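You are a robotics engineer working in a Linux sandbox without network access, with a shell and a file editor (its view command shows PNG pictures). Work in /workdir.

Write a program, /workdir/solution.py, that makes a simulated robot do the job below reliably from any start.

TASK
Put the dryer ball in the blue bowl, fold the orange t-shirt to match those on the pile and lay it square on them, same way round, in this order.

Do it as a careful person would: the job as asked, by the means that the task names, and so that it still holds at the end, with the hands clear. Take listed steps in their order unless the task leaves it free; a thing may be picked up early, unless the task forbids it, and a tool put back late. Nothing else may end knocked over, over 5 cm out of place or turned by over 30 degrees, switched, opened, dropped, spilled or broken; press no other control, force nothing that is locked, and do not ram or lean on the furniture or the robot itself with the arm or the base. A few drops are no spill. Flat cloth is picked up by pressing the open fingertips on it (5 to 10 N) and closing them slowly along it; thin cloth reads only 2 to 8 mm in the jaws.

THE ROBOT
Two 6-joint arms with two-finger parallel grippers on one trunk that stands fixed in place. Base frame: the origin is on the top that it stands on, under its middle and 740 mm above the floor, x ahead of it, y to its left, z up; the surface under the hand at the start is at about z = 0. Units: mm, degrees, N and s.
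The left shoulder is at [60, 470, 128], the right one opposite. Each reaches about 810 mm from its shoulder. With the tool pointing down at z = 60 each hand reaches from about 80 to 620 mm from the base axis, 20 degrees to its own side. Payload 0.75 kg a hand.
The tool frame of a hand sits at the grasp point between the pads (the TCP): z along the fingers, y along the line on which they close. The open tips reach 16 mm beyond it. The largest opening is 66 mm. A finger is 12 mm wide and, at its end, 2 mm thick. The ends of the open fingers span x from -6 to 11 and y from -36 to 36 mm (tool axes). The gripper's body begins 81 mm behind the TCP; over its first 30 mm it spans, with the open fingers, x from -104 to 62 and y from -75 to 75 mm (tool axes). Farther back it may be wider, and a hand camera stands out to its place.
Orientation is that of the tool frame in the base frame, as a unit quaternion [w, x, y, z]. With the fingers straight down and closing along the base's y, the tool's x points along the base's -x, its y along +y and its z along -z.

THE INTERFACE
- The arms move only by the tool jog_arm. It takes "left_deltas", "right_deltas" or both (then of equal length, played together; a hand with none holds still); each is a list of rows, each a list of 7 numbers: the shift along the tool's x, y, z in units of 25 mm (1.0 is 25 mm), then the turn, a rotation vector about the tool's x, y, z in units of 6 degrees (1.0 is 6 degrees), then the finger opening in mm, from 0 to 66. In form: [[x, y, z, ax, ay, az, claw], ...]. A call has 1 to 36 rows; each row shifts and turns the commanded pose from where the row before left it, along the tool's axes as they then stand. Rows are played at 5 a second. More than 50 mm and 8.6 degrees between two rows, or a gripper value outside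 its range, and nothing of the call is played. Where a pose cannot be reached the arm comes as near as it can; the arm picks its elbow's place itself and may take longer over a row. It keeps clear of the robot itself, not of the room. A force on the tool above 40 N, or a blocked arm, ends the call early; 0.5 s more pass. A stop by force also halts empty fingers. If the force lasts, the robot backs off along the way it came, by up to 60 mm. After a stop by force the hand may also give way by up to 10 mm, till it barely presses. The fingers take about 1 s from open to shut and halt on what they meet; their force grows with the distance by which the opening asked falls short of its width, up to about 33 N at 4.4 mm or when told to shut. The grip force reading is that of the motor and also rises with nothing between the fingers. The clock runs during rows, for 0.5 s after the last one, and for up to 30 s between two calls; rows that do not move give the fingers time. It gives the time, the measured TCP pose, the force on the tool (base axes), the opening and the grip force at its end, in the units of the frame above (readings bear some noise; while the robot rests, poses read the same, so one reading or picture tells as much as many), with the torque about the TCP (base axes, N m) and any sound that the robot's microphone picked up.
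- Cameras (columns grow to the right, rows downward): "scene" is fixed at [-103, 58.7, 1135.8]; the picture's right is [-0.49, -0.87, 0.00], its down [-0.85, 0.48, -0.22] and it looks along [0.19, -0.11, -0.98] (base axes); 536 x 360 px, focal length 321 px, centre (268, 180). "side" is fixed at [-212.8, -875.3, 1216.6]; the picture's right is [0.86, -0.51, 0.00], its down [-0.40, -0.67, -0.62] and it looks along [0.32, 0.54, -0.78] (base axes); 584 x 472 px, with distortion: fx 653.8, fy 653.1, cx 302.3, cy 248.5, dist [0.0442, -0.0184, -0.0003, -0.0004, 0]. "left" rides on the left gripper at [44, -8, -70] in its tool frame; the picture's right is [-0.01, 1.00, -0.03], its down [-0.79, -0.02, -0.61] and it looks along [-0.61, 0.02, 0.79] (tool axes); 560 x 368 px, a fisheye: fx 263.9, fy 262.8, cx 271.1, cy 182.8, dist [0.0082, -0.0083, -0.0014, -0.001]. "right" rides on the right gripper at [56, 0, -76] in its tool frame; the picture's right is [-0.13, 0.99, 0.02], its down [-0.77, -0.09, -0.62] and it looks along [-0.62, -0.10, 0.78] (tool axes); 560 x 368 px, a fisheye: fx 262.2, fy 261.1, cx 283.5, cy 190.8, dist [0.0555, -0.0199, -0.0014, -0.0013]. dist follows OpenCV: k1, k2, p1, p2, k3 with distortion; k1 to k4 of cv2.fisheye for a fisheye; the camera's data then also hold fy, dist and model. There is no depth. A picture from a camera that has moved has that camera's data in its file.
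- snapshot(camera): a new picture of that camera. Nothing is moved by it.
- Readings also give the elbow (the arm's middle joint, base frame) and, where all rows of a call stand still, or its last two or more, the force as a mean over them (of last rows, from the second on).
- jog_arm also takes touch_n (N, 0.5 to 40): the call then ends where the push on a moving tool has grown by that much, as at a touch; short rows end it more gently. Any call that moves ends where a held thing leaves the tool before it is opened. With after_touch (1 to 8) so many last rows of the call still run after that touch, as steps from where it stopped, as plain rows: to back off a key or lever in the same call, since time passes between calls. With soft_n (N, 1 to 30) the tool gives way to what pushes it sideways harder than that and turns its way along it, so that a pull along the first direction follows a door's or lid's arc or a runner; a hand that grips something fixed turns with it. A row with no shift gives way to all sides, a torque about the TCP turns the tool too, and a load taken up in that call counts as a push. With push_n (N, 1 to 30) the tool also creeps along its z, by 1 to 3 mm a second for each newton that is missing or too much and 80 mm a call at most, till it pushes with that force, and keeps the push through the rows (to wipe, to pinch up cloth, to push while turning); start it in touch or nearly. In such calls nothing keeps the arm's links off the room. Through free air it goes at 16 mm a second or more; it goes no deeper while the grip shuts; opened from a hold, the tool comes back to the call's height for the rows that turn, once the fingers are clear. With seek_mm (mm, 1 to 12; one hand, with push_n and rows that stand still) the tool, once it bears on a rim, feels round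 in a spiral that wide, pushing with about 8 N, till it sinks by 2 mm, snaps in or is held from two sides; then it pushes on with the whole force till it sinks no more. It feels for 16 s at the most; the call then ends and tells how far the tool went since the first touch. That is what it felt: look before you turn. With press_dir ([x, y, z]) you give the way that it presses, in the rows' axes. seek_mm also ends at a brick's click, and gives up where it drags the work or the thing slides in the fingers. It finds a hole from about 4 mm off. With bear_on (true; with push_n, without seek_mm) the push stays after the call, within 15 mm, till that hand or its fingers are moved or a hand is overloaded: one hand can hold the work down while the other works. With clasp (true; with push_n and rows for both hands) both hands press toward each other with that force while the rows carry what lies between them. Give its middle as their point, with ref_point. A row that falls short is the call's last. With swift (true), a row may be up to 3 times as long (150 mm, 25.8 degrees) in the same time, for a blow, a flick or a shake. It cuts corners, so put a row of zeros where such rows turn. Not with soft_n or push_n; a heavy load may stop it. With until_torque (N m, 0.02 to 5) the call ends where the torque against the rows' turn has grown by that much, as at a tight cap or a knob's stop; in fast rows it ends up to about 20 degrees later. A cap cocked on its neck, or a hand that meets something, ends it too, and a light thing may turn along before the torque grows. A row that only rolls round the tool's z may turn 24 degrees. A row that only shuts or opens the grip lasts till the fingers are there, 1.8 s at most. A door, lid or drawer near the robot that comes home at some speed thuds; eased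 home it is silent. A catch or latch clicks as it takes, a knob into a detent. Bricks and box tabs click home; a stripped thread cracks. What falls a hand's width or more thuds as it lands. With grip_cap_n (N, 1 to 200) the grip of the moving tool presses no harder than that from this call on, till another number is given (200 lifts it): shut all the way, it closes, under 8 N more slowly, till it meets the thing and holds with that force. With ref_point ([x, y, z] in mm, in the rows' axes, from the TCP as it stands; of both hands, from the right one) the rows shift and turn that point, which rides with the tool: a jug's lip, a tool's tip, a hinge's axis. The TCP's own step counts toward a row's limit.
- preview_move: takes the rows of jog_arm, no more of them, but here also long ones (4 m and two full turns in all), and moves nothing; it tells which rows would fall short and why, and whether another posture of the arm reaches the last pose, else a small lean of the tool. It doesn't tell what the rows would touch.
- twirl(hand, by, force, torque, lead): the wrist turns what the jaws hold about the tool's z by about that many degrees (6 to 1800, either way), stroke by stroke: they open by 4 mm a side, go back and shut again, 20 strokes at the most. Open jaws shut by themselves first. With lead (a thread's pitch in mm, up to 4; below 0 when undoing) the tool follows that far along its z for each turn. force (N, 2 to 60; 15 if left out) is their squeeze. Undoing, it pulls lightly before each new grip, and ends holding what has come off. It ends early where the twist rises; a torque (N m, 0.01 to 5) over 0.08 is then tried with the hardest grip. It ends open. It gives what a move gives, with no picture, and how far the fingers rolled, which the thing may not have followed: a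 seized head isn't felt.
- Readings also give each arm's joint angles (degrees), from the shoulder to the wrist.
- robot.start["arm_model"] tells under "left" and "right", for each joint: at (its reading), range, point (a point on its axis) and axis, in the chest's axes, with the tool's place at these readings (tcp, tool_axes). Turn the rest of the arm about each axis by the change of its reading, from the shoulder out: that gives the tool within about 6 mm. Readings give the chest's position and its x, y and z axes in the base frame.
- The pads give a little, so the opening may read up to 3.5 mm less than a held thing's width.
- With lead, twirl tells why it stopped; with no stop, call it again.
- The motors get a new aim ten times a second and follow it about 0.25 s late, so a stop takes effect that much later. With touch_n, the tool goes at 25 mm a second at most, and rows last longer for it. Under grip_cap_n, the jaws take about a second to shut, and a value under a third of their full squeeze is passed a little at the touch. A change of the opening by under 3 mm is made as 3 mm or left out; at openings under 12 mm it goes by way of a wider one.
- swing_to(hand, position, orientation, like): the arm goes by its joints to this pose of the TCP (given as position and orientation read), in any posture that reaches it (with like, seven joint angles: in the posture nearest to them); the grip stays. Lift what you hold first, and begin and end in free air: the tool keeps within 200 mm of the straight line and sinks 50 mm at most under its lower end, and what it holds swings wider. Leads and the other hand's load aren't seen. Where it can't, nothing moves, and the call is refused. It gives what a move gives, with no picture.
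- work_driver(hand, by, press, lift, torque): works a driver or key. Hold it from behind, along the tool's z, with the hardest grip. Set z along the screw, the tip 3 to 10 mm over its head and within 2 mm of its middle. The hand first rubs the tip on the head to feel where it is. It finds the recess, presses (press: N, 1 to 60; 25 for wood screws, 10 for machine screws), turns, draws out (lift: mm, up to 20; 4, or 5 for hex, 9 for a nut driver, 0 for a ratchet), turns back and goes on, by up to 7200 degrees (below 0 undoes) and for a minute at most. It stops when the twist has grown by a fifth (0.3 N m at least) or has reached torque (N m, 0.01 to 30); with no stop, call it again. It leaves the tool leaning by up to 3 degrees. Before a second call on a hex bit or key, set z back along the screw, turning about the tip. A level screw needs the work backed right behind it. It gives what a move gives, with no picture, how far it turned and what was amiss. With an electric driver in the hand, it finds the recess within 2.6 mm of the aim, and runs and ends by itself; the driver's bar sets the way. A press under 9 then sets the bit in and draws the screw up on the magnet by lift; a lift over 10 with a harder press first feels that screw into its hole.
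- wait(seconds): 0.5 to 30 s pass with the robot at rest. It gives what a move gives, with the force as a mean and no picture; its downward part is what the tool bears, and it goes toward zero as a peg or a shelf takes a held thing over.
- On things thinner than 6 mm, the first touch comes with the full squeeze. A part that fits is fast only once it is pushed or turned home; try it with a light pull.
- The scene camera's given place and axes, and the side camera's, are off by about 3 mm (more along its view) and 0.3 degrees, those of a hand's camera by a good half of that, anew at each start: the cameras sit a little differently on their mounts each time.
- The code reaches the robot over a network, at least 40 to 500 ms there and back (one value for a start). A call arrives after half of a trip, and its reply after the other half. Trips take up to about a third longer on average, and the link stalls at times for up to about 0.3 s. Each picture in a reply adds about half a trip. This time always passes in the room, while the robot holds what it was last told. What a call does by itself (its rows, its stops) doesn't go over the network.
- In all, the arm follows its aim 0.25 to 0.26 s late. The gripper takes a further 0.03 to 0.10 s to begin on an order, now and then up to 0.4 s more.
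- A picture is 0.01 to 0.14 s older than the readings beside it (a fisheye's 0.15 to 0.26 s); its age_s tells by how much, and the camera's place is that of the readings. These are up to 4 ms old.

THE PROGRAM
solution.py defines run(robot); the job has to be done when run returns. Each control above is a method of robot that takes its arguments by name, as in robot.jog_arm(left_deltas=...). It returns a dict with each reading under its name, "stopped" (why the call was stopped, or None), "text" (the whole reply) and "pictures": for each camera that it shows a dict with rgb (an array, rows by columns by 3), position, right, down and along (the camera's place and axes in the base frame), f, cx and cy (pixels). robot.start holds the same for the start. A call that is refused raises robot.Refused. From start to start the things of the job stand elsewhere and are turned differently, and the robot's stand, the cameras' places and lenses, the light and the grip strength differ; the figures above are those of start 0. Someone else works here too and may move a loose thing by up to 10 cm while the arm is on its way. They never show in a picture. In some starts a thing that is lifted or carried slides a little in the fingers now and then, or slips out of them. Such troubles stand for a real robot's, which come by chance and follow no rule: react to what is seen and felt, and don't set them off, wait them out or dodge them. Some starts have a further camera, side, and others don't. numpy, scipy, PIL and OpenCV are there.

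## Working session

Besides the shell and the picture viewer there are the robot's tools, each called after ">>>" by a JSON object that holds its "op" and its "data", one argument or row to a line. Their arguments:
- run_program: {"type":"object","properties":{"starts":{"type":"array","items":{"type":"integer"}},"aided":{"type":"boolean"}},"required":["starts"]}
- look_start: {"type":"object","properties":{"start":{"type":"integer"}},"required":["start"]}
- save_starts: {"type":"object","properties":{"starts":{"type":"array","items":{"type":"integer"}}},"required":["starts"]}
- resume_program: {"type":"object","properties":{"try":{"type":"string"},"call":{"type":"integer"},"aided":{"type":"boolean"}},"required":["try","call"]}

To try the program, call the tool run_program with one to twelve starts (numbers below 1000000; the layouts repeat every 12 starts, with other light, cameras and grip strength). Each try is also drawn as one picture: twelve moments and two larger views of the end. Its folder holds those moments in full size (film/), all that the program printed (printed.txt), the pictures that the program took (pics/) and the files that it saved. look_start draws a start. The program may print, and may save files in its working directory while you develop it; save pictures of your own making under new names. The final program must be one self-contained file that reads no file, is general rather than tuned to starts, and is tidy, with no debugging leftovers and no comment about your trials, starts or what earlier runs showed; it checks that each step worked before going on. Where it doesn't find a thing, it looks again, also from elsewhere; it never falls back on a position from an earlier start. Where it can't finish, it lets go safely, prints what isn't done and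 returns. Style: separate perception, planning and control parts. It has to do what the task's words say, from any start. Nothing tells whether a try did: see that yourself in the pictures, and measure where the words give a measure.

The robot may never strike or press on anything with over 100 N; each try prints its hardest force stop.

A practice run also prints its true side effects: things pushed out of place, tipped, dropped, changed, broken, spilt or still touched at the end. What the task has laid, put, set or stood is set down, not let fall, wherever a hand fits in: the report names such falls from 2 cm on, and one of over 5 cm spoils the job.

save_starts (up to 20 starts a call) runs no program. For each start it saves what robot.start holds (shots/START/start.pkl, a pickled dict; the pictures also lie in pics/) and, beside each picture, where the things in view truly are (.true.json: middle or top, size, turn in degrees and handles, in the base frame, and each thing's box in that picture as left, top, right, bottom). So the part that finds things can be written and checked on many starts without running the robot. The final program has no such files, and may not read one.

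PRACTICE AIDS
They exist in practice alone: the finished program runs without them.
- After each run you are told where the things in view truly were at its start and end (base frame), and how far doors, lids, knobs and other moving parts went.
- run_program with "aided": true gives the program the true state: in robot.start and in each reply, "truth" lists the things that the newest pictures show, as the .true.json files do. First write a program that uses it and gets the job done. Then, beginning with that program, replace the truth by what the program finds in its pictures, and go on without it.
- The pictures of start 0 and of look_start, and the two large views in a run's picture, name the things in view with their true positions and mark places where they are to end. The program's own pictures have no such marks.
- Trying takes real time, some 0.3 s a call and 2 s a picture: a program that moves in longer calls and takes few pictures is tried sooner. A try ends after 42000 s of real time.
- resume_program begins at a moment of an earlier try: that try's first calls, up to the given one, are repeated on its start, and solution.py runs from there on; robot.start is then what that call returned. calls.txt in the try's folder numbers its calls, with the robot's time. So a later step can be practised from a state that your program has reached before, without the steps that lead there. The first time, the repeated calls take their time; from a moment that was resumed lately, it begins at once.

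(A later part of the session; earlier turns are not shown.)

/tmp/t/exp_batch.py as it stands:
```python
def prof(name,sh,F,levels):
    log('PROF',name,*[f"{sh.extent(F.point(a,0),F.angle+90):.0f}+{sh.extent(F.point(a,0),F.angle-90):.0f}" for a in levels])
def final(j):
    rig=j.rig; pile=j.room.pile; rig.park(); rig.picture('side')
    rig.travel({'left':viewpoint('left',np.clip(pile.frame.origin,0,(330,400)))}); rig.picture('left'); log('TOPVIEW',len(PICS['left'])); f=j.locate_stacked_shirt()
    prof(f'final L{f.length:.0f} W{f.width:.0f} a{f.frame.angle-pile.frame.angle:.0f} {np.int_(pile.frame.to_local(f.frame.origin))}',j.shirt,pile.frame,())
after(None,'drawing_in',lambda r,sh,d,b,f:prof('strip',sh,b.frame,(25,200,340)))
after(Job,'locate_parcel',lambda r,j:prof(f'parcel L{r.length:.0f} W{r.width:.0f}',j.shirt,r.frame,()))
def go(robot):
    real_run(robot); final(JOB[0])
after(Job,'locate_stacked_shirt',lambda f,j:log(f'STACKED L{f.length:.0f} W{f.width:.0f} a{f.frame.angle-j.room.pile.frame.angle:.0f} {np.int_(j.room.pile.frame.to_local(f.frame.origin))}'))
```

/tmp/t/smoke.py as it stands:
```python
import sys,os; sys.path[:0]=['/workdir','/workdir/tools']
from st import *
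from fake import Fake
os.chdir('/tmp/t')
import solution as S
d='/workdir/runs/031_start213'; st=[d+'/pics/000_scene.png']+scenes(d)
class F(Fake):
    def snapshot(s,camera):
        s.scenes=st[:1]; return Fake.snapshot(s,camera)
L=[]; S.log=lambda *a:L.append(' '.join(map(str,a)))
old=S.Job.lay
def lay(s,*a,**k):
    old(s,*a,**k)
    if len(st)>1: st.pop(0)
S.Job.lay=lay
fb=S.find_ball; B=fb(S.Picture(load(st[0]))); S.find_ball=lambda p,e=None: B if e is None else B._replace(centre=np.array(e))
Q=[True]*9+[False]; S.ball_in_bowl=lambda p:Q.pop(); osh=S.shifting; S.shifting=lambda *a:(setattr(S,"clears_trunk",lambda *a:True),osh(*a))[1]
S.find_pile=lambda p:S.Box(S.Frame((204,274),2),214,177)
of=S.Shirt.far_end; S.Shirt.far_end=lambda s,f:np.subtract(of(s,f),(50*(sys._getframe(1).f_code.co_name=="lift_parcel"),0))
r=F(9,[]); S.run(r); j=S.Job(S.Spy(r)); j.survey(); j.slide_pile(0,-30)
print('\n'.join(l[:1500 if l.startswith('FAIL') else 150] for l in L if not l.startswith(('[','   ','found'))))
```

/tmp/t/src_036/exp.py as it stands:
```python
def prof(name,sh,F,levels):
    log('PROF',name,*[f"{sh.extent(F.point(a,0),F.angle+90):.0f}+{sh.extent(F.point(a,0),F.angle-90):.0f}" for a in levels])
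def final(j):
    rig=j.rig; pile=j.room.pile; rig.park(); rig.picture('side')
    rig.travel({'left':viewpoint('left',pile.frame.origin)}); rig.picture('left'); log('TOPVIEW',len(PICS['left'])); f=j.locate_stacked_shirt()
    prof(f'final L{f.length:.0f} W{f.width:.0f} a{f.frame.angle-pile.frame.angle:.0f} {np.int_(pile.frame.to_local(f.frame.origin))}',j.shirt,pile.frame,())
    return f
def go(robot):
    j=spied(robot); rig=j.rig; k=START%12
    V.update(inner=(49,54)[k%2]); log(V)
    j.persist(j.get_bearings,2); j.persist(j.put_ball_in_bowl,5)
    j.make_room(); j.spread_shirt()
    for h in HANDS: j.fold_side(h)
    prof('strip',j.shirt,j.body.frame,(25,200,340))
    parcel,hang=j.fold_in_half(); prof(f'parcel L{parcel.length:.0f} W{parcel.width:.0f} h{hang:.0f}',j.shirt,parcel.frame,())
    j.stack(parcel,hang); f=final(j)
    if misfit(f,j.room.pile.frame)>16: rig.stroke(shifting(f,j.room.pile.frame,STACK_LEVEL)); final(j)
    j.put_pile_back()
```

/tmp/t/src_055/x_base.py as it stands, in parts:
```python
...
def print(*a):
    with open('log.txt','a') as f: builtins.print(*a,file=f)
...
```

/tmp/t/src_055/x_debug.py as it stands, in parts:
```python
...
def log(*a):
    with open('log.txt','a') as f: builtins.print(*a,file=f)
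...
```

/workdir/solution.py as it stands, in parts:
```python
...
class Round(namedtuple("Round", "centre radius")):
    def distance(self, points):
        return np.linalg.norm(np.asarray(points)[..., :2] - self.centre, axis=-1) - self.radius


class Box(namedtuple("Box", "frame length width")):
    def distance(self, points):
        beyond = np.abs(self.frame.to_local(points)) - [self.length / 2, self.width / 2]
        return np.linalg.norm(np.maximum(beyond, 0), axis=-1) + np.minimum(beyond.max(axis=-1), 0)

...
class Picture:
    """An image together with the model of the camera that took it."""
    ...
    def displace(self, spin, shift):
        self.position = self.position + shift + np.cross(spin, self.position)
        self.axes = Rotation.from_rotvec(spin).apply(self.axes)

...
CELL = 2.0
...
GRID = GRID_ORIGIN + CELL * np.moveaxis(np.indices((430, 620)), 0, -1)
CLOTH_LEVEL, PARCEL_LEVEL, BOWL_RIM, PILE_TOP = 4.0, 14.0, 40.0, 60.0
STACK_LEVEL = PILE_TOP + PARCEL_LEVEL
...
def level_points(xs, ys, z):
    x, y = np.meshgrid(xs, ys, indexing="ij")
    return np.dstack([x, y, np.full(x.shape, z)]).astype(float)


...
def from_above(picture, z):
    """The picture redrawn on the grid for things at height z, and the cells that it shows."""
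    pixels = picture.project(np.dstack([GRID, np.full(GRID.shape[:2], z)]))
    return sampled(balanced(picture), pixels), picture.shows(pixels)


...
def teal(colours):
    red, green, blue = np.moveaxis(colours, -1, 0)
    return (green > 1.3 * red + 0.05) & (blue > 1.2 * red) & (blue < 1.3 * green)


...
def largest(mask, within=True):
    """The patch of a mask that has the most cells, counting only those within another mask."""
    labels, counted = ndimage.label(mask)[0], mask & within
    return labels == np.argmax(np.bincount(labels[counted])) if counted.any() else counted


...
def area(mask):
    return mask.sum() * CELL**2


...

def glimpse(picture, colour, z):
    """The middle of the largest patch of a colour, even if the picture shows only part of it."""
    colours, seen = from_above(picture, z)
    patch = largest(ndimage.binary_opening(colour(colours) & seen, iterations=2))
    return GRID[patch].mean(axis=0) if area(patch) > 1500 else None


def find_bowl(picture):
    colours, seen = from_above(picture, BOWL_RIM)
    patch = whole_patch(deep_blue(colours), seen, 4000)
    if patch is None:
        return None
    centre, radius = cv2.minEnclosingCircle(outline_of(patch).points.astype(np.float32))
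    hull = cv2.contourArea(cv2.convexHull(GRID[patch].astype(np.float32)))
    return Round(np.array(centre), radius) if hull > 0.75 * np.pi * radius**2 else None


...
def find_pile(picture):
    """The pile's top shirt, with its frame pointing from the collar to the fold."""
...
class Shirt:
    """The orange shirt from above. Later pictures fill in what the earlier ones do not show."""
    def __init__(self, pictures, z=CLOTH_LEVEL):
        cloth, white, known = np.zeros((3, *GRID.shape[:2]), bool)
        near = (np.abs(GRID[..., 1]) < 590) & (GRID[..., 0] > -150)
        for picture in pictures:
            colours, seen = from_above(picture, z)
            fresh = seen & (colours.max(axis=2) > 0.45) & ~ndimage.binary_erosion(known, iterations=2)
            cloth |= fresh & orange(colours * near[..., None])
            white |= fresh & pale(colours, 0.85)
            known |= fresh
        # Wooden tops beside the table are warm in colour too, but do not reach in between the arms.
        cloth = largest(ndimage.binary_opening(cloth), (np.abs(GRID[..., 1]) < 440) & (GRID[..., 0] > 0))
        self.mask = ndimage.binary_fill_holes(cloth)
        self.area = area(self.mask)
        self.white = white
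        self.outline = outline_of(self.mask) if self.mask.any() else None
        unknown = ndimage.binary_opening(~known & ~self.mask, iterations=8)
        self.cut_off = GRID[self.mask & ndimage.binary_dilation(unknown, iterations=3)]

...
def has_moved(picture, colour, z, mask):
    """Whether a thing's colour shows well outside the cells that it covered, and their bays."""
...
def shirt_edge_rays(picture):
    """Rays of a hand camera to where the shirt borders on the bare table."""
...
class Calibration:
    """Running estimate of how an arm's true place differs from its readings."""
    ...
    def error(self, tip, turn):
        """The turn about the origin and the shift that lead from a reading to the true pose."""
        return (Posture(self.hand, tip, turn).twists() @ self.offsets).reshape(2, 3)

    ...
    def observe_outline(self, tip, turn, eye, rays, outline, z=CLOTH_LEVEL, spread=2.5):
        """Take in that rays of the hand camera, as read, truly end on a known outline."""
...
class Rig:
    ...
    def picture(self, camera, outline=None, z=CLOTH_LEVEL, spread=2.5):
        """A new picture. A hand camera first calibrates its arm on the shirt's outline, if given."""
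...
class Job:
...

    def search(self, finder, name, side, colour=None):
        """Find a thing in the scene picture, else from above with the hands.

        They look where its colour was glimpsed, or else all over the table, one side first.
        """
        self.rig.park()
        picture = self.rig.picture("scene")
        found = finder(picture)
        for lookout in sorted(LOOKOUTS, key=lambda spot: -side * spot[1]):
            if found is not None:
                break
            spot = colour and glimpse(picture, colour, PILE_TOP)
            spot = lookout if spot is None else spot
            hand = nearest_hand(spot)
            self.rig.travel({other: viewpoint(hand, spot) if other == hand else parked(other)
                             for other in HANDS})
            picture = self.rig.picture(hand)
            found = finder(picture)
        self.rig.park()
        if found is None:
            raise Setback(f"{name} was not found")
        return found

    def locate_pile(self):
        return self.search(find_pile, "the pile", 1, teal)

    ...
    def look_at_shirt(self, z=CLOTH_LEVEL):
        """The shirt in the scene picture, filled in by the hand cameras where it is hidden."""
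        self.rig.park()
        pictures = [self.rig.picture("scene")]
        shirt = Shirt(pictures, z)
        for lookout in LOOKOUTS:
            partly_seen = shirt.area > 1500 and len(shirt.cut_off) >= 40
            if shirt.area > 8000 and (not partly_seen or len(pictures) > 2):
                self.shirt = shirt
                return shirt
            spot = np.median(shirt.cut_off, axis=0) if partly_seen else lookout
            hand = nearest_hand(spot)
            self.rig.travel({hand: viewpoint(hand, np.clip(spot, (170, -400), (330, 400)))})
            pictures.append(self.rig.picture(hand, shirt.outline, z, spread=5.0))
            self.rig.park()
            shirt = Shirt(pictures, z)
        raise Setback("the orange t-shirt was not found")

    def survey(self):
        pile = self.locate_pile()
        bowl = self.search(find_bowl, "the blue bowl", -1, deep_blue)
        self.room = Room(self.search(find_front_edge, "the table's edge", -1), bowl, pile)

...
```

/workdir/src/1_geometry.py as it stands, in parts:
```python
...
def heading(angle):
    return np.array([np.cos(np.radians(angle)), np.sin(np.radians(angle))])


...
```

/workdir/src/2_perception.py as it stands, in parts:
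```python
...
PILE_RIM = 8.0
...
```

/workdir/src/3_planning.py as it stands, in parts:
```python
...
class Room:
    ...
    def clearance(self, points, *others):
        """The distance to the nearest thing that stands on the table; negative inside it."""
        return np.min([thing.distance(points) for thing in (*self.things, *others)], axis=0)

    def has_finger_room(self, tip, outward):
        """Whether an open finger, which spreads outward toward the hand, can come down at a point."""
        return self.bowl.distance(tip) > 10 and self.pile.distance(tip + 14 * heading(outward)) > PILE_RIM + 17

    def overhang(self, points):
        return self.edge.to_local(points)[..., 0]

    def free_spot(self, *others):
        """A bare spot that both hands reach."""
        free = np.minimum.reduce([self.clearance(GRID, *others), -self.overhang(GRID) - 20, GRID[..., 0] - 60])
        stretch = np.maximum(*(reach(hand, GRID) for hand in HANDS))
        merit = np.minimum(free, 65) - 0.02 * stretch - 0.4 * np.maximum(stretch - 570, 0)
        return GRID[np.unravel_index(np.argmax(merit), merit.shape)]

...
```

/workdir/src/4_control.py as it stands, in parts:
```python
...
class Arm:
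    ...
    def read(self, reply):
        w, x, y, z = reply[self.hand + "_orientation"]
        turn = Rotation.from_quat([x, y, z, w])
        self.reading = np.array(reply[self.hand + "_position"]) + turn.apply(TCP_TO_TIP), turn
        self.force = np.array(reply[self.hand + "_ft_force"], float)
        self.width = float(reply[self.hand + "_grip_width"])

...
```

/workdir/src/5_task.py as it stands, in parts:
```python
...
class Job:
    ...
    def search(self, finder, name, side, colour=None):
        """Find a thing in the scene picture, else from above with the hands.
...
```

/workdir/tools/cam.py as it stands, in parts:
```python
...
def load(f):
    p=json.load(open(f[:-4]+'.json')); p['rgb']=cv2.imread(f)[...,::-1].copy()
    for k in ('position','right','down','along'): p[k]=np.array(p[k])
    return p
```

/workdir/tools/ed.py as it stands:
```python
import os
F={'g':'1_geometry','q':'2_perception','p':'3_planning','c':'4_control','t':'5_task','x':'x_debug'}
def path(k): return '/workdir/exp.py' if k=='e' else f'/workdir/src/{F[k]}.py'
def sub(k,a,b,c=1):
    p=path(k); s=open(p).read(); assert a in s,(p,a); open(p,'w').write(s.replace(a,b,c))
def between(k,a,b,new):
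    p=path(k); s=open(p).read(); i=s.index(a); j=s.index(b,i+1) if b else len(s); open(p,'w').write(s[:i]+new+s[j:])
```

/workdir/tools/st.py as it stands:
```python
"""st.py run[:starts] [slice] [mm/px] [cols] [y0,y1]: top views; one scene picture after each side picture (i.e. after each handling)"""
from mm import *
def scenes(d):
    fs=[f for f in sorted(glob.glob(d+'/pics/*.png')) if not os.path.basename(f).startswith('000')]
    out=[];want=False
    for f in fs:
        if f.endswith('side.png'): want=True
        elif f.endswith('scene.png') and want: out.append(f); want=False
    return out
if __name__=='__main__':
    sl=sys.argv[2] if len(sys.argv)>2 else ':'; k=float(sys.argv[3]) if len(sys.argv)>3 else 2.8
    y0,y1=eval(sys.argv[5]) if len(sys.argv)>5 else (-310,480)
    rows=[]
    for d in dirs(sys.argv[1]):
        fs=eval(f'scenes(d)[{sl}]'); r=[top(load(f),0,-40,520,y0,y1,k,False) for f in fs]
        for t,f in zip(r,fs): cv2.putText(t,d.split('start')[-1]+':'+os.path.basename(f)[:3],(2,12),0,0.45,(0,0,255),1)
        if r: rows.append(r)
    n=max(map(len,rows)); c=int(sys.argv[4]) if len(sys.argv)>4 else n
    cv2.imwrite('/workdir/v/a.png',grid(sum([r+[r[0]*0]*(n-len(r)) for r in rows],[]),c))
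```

>>> {"op": "resume_program", "data": {
  "try": "055_start383",
  "call": 252
}}

```text
start 383: the program ran to its end; ended at 482 s after 20 calls; force stops 1, the hardest at 41 N; side effects: tee pile was pushed out of place; picture: runs/056_start383/film.png
truly, at the start (base frame, mm): dryer ball middle [52.0, 163.0, 23.0], turned 119.0 degrees; blue bowl top [221.0, -325.0, 0.0], turned 64.0 degrees; orange t-shirt middle [160.0, -83.0, 17.0], its own corners (two of the hem, then the upper outer ends) [[192.0, -110.0, -1.0], [213.0, -98.0, -3.0], [197.0, 6.0, -3.0], [210.0, -211.0, -2.0]], the middle of its top edge [136.0, -127.0, -3.0], 29% lying open; enamel bowl middle [221.0, -325.0, 17.0], turned 64.0 degrees; folded t-shirt middle [272.0, 296.0, 48.0], turned 105.0 degrees; folded t-shirt middle [267.0, 287.0, 27.0], turned 106.0 degrees; folded t-shirt middle [271.0, 292.0, 6.0], turned 104.0 degrees
truly, at the end (base frame, mm): dryer ball middle [221.0, -323.0, 27.0], turned 127.0 degrees; blue bowl top [221.0, -325.0, 0.0], turned 64.0 degrees; orange t-shirt middle [320.0, 222.0, 72.0], its own corners (two of the hem, then the upper outer ends) [[264.0, 204.0, 63.0], [240.0, 273.0, 66.0], [304.0, 188.0, 83.0], [260.0, 199.0, 80.0]], the middle of its top edge [203.0, 209.0, 60.0], 28% lying open; enamel bowl middle [221.0, -325.0, 17.0], turned 64.0 degrees; folded t-shirt middle [293.0, 202.0, 48.0], turned 93.0 degrees; folded t-shirt middle [288.0, 194.0, 27.0], turned 94.0 degrees; folded t-shirt middle [295.0, 202.0, 6.0], turned 91.0 degrees
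STACKED L244 W205 a4 [-1 15]
```

```bash
cd /workdir; grep "found the pile" runs/055_start383/log.txt | cut -c1-140; cut -c1-170 runs/056_start383/log.txt | head -24; python - <<'E'
import glob,re,numpy as np
A={}
for d in sorted(glob.glob('runs/049*')+glob.glob('runs/05[0345]*')):
    m=re.search(r'STACKED L(\d+) W(\d+) a(-?\d+) \[\s*(-?\d+)\s+(-?\d+)',open(d+'/log.txt').read())
    v=list(map(int,m.groups()))
    if abs(v[4])<50: A.setdefault(int(d[-3:])%12,[]).append(v)
for k in sorted(A): print(k,[tuple(v[2:]) for v in A[k]])
B=np.array(sum(A.values(),[])); print(B.mean(0),B.std(0))
E
```

```text
found the pile Box(frame=F([280.4 314.5],16.4), length=np.float64(206.96511160159798), width=np.float64(173.35068007232402))
found the pile Box(frame=F([281.1 313.4],15.9), length=np.float64(207.90556390390051), width=np.float64(174.02806835543382))
found the pile Box(frame=F([280.8 313.4],16.1), length=np.float64(207.65692677669162), width=np.float64(173.56424846134755))
found the pile Box(frame=F([288.7 324.9],16.9), length=np.float64(207.8137872787621), width=np.float64(173.3121667188349))
found the pile Box(frame=F([311.4 238.9],5.4), length=np.float64(210.0063748856747), width=np.float64(175.49883272021125))
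found the pile Box(frame=F([314.7 221.6],3.8), length=np.float64(210.32356373125577), width=np.float64(174.5758434795922))
pressed {'left': array([-4.1,  0. , -7.5]), 'right': array([ -0.6,  -2.4, -10.7])} Box(frame=F([330.1 -39.8],8.5), length=np.float64(244.81544409148967), width=np.float64
[253 439s/33] run/go l[373 -2 1] e[ 4 -17 8] F[ 4 -4 7] w8.2 L23 | r[392 -78 4] e[ 4 24 9] F[5 1 8] w6.2 L24
[254 442s/75] go/carry l[244 -2 175] e[-126 -17 182] F[ 5 -10 -2] w7.0 L54 | r[ 266 -113 180] e[-122 -10 185] F[ 6 8 -1] w5.5 L55
whole 39.80485749800213 110.40772204574483
[256 451s/169] go/carry l[298 271 120] e[-72 256 127] F[ 7 -3 -1] w7.0 L40 | r[302 160 111] e[-86 263 115] F[ 9 21 0] w5.1 L39
[257 453s/198] go/carry l[261 270 90] e[-109 255 97] F[ 1 -2 4] w7.0 L39 | r[268 159 80] e[-120 262 85] F[ 6 17 1] w5.1 L37
[258 454s/211] _lg/let_go l[261 271 89] e[-109 256 96] F[1 0 4] w24.2 L39 | r[269 156 76] e[-119 259 81] F[ 7 15 -1] w24.2 L37
[259 456s/223] _lg/let_go l[259 288 138] e[-111 273 145] F[ 0 -2 -5] w24.2 L38 | r[270 139 141] e[-118 242 145] F[ 1 2 -4] w24.2 L36
[260 457s/227] go/stroke l[259 260 132] e[-111 245 139] F[-5 3 -2] w0.0 L38 | r[268 167 138] e[-120 270 142] F[ -8 -15 -2] w0.0 L38
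[261 459s/236] stroke/press l[266 250 74] e[-104 235 81] F[1 1 5] w0.0 L38 | r[271 177 74] e[-117 279 79] F[1 2 6] w0.0 L39
[262 460s/247] stroke/press l[266 250 72] e[-104 235 79] F[1 1 4] w0.0 L38
[263 461s/258] stroke/press l[266 249 70] e[-103 234 77] F[2 1 5] w0.0 L38 | r[271 178 72] e[-117 280 77] F[ 3 5 10] w0.0 L39
[264 462s/280] go/stroke l[265 276 68] e[-105 261 75] F[ 6 -4 0] w0.0 L39 | r[267 164 72] e[-121 267 76] F[ 5 15 8] w0.0 L40
[265 464s/298] go/stroke l[264 279 128] e[-106 264 135] F[ 0 -1 -6] w0.0 L38 | r[271 160 124] e[-117 262 129] F[-2 -4 -4] w0.0 L37
[266 470s/303] go/park l[334 488 197] e[-36 473 204] F[-5 -1 -4] w0.0 L0 | r[ 330 -502 201] e[ -58 -399 206] F[-6 1 -4] w0.0 L0
[268 474s/306] locate_stacked_shirt/look_at_shirt l[322 321 371] e[-48 306 378] F[-6 2 -8] w65.9 L19
[270 478s/310] look_at_shirt/park l[335 490 202] e[-35 475 209] F[3 0 4] w65.9 L0
[271 482s/313] run/go l[307 253 370] e[-63 238 377] F[-6 3 -6] w65.9 L19
TOPVIEW 2
0 [(4, -4, 2), (2, -8, 1), (0, 0, -9), (2, -1, -2)]
1 [(2, 3, 3), (-3, 0, 14), (2, -3, 2), (2, 2, 0), (3, 0, 9)]
2 [(0, -5, 0), (-2, -1, 0), (-2, -1, -6), (-3, 3, -10), (-2, 3, -15)]
3 [(0, -4, 1), (0, 0, 4), (-4, -6, 7), (-1, 3, 3)]
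4 [(1, -7, 6), (6, -3, 9), (4, -15, 0), (5, -5, 10), (5, -14, 12)]
5 [(0, -5, 5), (4, -2, 10), (1, 0, -3), (-3, 0, -6), (2, 5, 6)]
6 [(2, -5, -7), (1, 5, 0), (2, -3, -2), (0, -1, 2), (0, 0, 1)]
7 [(6, -5, 1), (4, -10, -1), (6, -6, 8), (2, -14, 5), (6, -9, 0)]
8 [(-4, -14, -2), (-4, -7, -13), (0, -5, 3), (-1, -6, -6), (1, -9, -3)]
9 [(-3, 0, 1), (1, -3, 8), (-2, 4, 8), (3, 4, 9), (-4, 0, -2)]
10 [(8, -5, 8), (3, -2, 3), (-2, -5, 3), (1, -2, 0), (-1, -3, 3)]
11 [(-2, 0, -6), (0, -5, 0), (-3, -10, 10), (0, -10, -1), (2, 5, 17)]
[229.06896552 190.17241379   0.81034483  -3.20689655   1.72413793] [6.07669962 8.64458757 2.91522103 4.93669798 6.32126434]
```

```bash
cd /workdir; cat > /tmp/t/pe.py <<'E'
import glob,re,numpy as np
T={0:(336,383),1:(291,293),2:(301,358),3:(233,254),4:(284,332),5:(307,313),6:(312,358),7:(318,385),8:(305,393),9:(204,274),10:(281,317),11:(272,296)}
sc=[];n=0
for d in sorted(glob.glob('runs/04[0-9]*')+glob.glob('runs/05[0345]*')):
    L=open(d+'/log.txt').read().split('\n'); ms=[];slid=False;last=None
    for i,l in enumerate(L):
        if '/slide_pile' in l: slid=True
        if 'lift_parcel' in l: break
        m=re.match(r'found the pile Box\(frame=F\(\[\s*([-\d.]+)\s+([-\d.]+)\s*\],([-\d.]+)\), length=np.float64\(([\d.]+)\), width=np.float64\(([\d.]+)',l)
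        if m:
            hand='search/park' in L[i-1] and 'locate_pile/search' in L[i-2]; last=hand
            if not slid: ms.append((hand,np.int_(np.round(np.array([float(m[1]),float(m[2])])-T[int(d[-3:])%12])).tolist(),round(float(m[5]))))
    if not ms: continue
    n+=1
    if ms[0][0]: print(d[5:],int(d[-3:])%12,ms[0][1:],ms[-1][1:],'aim by hand' if last else '')
    else: sc.append(ms[0][1]+[ms[0][2]])
print(n,len(sc),np.mean(sc,0),np.std(sc,0))
E
python /tmp/t/pe.py
```

```text
042_start294 6 ([-1, -13], 176) ([0, -9], 178) 
042_start297 9 ([-3, 1], 177) ([3, 4], 178) aim by hand
042_start299 11 ([2, 18], 173) ([7, 5], 177) aim by hand
047_start318 6 ([-3, -11], 173) ([0, 2], 176) aim by hand
047_start321 9 ([-5, 3], 177) ([-2, -2], 178) aim by hand
050_start342 6 ([-6, -13], 175) ([-8, 8], 178) aim by hand
053_start355 7 ([1, 2], 171) ([1, -1], 174) 
054_start368 8 ([-2, -16], 176) ([-4, -14], 176) aim by hand
054_start370 10 ([-2, -14], 175) ([7, -8], 176) aim by hand
055_start368 8 ([-1, -16], 177) ([-4, -14], 175) aim by hand
055_start377 5 ([16, -8], 179) ([5, -2], 179) 
055_start382 10 ([-1, -14], 178) ([-6, -8], 178) aim by hand
055_start383 11 ([8, 18], 173) ([17, 29], 173) aim by hand
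97 84 [ -1.83333333  -3.6547619  176.70238095] [4.45569014 8.61545407 1.28896195]
```

```bash
cd /workdir; cp /tmp/t/exp_batch.py exp.py; ./mk; cat > /tmp/t/rg.py <<'E'
import sys,glob,re,pickle,numpy as np,cv2
sys.path.insert(0,'/workdir/tools'); sys.path.insert(0,'/workdir')
from cam import load
import solution as S; S.log=lambda *a:0
from scipy import ndimage
from multiprocessing import Pool
def shift(P0,P1,pile):
    c0,s0=S.from_above(P0,60); c1,s1=S.from_above(P1,60)
    def feat(c,s):
        t=S.teal(c)&s; l=c[...,1]; return cv2.GaussianBlur((t&(l>0.75*np.percentile(l[t],70))).astype(np.float32),(0,0),1)
    m=s0&(pile.distance(S.GRID)<25); a,b=feat(c0,s0),feat(c1,s1)
    best=min((np.sum((a[m]-np.roll(b,(i,j),(0,1))[m])**2),2*i,2*j) for i in range(-14,15) for j in range(-14,15))
    return best[1:],round(S.area(s0&(pile.distance(S.GRID)<0))/pile.length/pile.width,2)
def one(r):
    d='/workdir/runs/'+r; L=open(d+'/log.txt').read().split('\n'); ns=[]
    for i,l in enumerate(L):
        if 'lift_parcel' in l: break
        if l.startswith('found the pile') and 'locate_pile/search' in L[i-2]: ns.append(int(L[i-2].split()[0][1:]))
    out=r[-3:]
    for n in ns[-2:]:
        k=sum(1 for l in open(d+'/calls.txt') if 'snapshot' in l and int(l.split()[0])<n)
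        fs=[f for f in sorted(glob.glob(d+'/pics/*.png')) if '/000_' not in f]
        P0=S.Picture(load([f for f in fs[:k] if 'scene' in f][-1])); v=pickle.load(open(f'{d}/st/{n}.pkl','rb'))['left']
        out+=' ||'
        for cal in (0,1):
            C=S.Calibration('left'); C.offsets,C.information=v[2].copy(),v[3].copy(); P1=S.Picture(load(fs[k]))
            if cal: C.observe_outline(*v[4],P1.position,S.shirt_edge_rays(P1),S.Shirt([P0],10).outline,10,3)
            P1.displace(*C.error(*v[4])); pile=S.find_pile(P1)
            try: out+=f' {np.int_(pile.frame.origin)} {shift(P0,P1,pile)}'
            except Exception as e: out+=' -'
    return out
with Pool(8) as P: print('\n'.join(P.map(one,'042_start294 042_start297 042_start299 047_start318 047_start321 050_start342 053_start355 054_start370 055_start368 055_start377 055_start382 055_start383'.split())))
E
python /tmp/t/rg.py | sed 's/np.float64//g'
```

```text
unused ['START']
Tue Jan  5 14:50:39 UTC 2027
294 || [314 345] ((-4, -2), (1.0)) [314 345] ((-4, -2), (1.0)) || [311 348] ((0, -4), (1.0)) [311 348] ((0, -4), (1.0))
297 || [200 276] ((6, 0), (0.7)) [200 276] ((6, 0), (0.7)) || [207 278] ((0, 0), (0.67)) [207 278] ((0, 0), (0.67))
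299 || [278 300] ((-6, -6), (0.01)) [278 300] ((-6, -6), (0.01)) || [291 235] ((-4, -2), (0.18)) [291 235] ((-4, -2), (0.18))
318 || [311 359] ((0, -4), (0.01)) [311 359] ((0, -4), (0.01)) || [329 253] ((0, -4), (0.32)) [329 253] ((0, -4), (0.32))
321 || [199 276] ((2, -2), (0.96)) [199 276] ((2, -2), (0.96)) || [201 271] ((0, 4), (0.97)) [201 271] ((0, 4), (0.97))
342 || [304 365] ((8, -4), (0.22)) [304 365] ((8, -4), (0.22)) || [322 261] ((6, -4), (0.81)) [325 258] ((4, -2), (0.82))
355 || [321 387] ((-4, -8), (0.98)) [321 387] ((-4, -8), (0.98)) || [318 384] ((-2, -6), (0.98)) [318 384] ((-2, -6), (0.98))
370 || [280 302] ((2, 12), (0.83)) [280 302] ((2, 12), (0.83)) || [287 309] ((-4, 6), (0.79)) [287 309] ((-4, 6), (0.79))
368 || - - || [292 304] ((-2, 4), (0.26)) [292 304] ((-2, 4), (0.26))
377 || [324 304] ((-24, 4), (0.93)) [324 304] ((-24, 4), (0.93)) || [311 310] ((-12, -2), (0.94)) [311 310] ((-12, -2), (0.94))
382 || [279 300] ((-2, 14), (0.98)) [279 300] ((-2, 14), (0.98)) || [275 308] ((2, 4), (0.98)) [275 308] ((2, 4), (0.98))
383 || [311 238] ((-12, -18), (0.92)) [308 224] ((-8, -2), (0.96)) || [314 221] ((-12, -16), (0.96)) [311 207] ((-8, -2), (0.98))
```

```bash
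cd /workdir/tools; python - <<'E'
from ed import *
sub('q','''def find_bowl(picture):
''','''def align(picture, scene, colour, z):
    """Shift a hand's picture so that a thing's top lies where the scene picture shows part of it."""
    def top_in(view):
        colours, seen = from_above(view, z)
        light = colours.max(axis=2)
        patch = largest(ndimage.binary_opening(colour(colours) & seen), BETWEEN_ARMS)
        lit = 0.75 * np.percentile(light[patch], 70) if patch.any() else 0
        return patch & (light > lit), patch | (seen & (light > 0.5))

    (known, shown), (own, _) = top_in(scene), top_in(picture)
    if min(area(known), area(own)) > 4000:
        weights = 2.0 * known - (shown & ndimage.binary_dilation(known, iterations=10))
        shifts = level_points(*2 * [CELL * np.arange(-15, 16)], 0)
        scores = cv2.matchTemplate(np.pad(own, 15).astype(np.float32), weights.astype(np.float32), cv2.TM_CCORR)
        scores = scores - 3 * np.linalg.norm(shifts, axis=2)
        picture.displace(np.zeros(3), shifts[np.unravel_index(np.argmax(scores), scores.shape)])


def find_bowl(picture):
''')
sub('q','''        # Wooden tops beside the table are warm in colour too, but do not reach in between the arms.
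        cloth = largest(ndimage.binary_opening(cloth), (np.abs(GRID[..., 1]) < 440) & (GRID[..., 0] > 0))
''','''        cloth = largest(ndimage.binary_opening(cloth), BETWEEN_ARMS)
''')
sub('q','''CLOTH_LEVEL, PARCEL_LEVEL, BOWL''','''# The shirts reach in here; wooden tops beside the table, which are warm in colour too, do not.
BETWEEN_ARMS = (np.abs(GRID[..., 1]) < 440) & (GRID[..., 0] > 0)
CLOTH_LEVEL, PARCEL_LEVEL, BOWL''')
sub('t','''            picture = self.rig.picture(hand)
            found = finder(picture)
''','''            picture = self.rig.picture(hand)
            if colour:
                align(picture, scene, colour, z)
            found = finder(picture)
''')
sub('t','''        picture = self.rig.picture("scene")
        found = finder(picture)
''','''        picture = scene = self.rig.picture("scene")
        found = finder(picture)
''')
sub('t','glimpse(picture, colour, PILE_TOP)','glimpse(picture, colour, z)')
sub('t','def search(self, finder, name, side, colour=None):','def search(self, finder, name, side, colour=None, z=0.0):')
sub('t','They look where its colour was glimpsed, or else','They look where its colour was glimpsed at height z, or else')
sub('t','"the pile", 1, teal)','"the pile", 1, teal, PILE_TOP)')
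sub('t','-1, deep_blue)','-1, deep_blue, BOWL_RIM)',2)
sub('t','''spread=5.0))
''','''spread=5.0))
            align(pictures[-1], pictures[0], orange, z)
''')
E
cd ..; ./mk; cat > /tmp/t/rg2.py <<'E'
import sys,glob,re,pickle,numpy as np,cv2,time
sys.path.insert(0,'/workdir/tools'); sys.path.insert(0,'/workdir')
from cam import load
import solution as S; S.log=lambda *a:0
from multiprocessing import Pool
def one(d):
    L=open(d+'/log.txt').read().split('\n'); out=[]
    fs=[f for f in sorted(glob.glob(d+'/pics/*.png')) if '/000_' not in f]
    for key,col,z in (('locate_pile/search l',S.teal,60),('locate_stacked_shirt/look_at_shirt l',S.orange,74)):
      ns=[int(l.split()[0][1:]) for l in L if key in l]
      for n in (ns[-1:] if z==60 else sorted(set(ns[:1]+ns[-1:]))):
        k=sum(1 for l in open(d+'/calls.txt') if 'snapshot' in l and int(l.split()[0])<n)
        P0=S.Picture(load([f for f in fs[:k] if 'scene' in f][-1])); v=pickle.load(open(f'{d}/st/{n}.pkl','rb'))['left']
        C=S.Calibration('left'); C.offsets,C.information=v[2].copy(),v[3].copy(); P1=S.Picture(load(fs[k]))
        s0=S.Shirt([P0],z)
        if z==74 and s0.outline: C.observe_outline(*v[4],P1.position,S.shirt_edge_rays(P1),s0.outline,z,5)
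        P1.displace(*C.error(*v[4])); p=P1.position.copy(); S.align(P1,P0,col,z); s=P1.position-p
        out.append(f"{'pile' if z==60 else f'{s0.area/1000:.0f}k'}({s[0]:.0f},{s[1]:.0f})")
    return d[-3:]+' '+' '.join(out) if out else ''
with Pool(8) as P: print(' | '.join(x for x in P.map(one,sorted(glob.glob('/workdir/runs/04[79]*')+glob.glob('/workdir/runs/05[0345]*'))) if x))
E
python /tmp/t/rg2.py
```

```text
unused ['START']
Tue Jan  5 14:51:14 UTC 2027
315 pile(8,10) | 318 pile(0,4) 10k(-2,0) 0k(0,0) | 321 pile(0,-4) 39k(0,-8) 39k(0,-8) | 329 38k(-2,-6) 38k(-2,-6) | 335 42k(4,4) 42k(2,0) | 336 38k(0,-6) 38k(0,-8) | 341 37k(10,2) 37k(10,0) | 342 pile(-6,6) 26k(-8,2) 11k(-6,2) | 350 31k(-6,14) 37k(-8,12) | 355 pile(2,6) 38k(-6,-2) 38k(-6,-2) | 358 39k(-8,-12) 39k(-10,-12) | 359 38k(6,6) 38k(4,6) | 360 38k(2,-12) 39k(4,-8) | 361 38k(0,-8) 38k(-2,-6) | 368 pile(0,-6) 12k(-4,-6) 12k(-4,-12) | 369 42k(-4,-6) | 370 pile(4,-6) 25k(0,-8) 25k(0,-8) | 368 pile(2,-4) 11k(-2,-6) 0k(0,0) | 377 pile(12,2) 36k(6,0) 33k(6,-4) | 382 pile(-4,-4) 37k(-6,-12) 37k(-6,-12) | 383 pile(10,16) 36k(4,12) 19k(4,10)
```

```bash
cd /workdir/tools; python - <<'E'
from ed import *
between('q','''        weights = 2.0 * known''','''def find_bowl(''','''        weights = np.float32(2 * known - (shown & ndimage.binary_dilation(known, iterations=10)))
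        steps = CELL * np.arange(15, -16, -1)
        shifts = level_points(steps, steps, 0).reshape(-1, 3)
        scores = cv2.matchTemplate(np.float32(np.pad(own, 15)), weights, cv2.TM_CCORR).ravel()
        picture.displace(np.zeros(3), shifts[np.argmax(scores - 3 * np.linalg.norm(shifts, axis=1))])


''')
E
cd ..; ./mk; python /tmp/t/rg2.py | tr '|' '\n' | tail -4; python /tmp/t/pl.py > /tmp/t/pl.out; grep -c 'FAIL\|WRAP' /tmp/t/pl.out; cd tools; python /tmp/t/smoke.py | grep -c FAIL; python - <<'E'
import sys; sys.path.insert(0,'/workdir')
from st import *
import solution as S; S.log=lambda *a:0
d='/workdir/runs/055_start372/pics/'
P1,P2=(S.Picture(load(d+n)) for n in ('093_scene.png','095_scene.png')); m=S.Shirt([P1]).mask
print([bool(S.has_moved(P2,S.orange,4,np.roll(m,s,(0,1)))) for s in ((0,0),(10,0),(-10,0),(0,12),(0,-12),(0,20),(0,-20),(50,0))])
E
cd ..; awk 'length>110{print FILENAME": "FNR}' src/[1-5]*.py; rm -rf /tmp/t/src_057; cp -r src /tmp/t/src_057
```

```text
unused ['START']
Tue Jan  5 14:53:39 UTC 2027
 368 pile(-2,4) 11k(2,6) 0k(0,0) 
 377 pile(-12,-2) 36k(-6,0) 33k(-6,4) 
 382 pile(4,4) 37k(6,12) 37k(6,12) 
 383 pile(-10,-16) 36k(-4,-12) 19k(-4,-10)
0
0
[False, True, True, True, True, True, True, True]
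src/3_planning.py: 110
src/3_planning.py: 117
```

```bash
cd /workdir/tools; python - <<'E'
from ed import *
sub('p','''        return self.bowl.distance(tip) > 10 and self.pile.distance(tip + 14 * heading(outward)) > PILE_RIM + 17
''','''        knuckle = tip + 14 * heading(outward)
        return self.bowl.distance(tip) > 10 and self.pile.distance(knuckle) > PILE_RIM + 17
''')
sub('p','''        free = np.minimum.reduce([self.clearance(GRID, *others), -self.overhang(GRID) - 20, GRID[..., 0] - 60])
''','''        free = np.min([self.clearance(GRID, *others), -self.overhang(GRID) - 20, GRID[..., 0] - 60], axis=0)
''')
E
cd ..; ./mk; awk 'length>110{print FILENAME": "FNR}' src/[1-5]*.py; cd tools; python /tmp/t/smoke.py | grep -c FAIL
```

```text
unused ['START']
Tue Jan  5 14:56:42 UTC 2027
0
```

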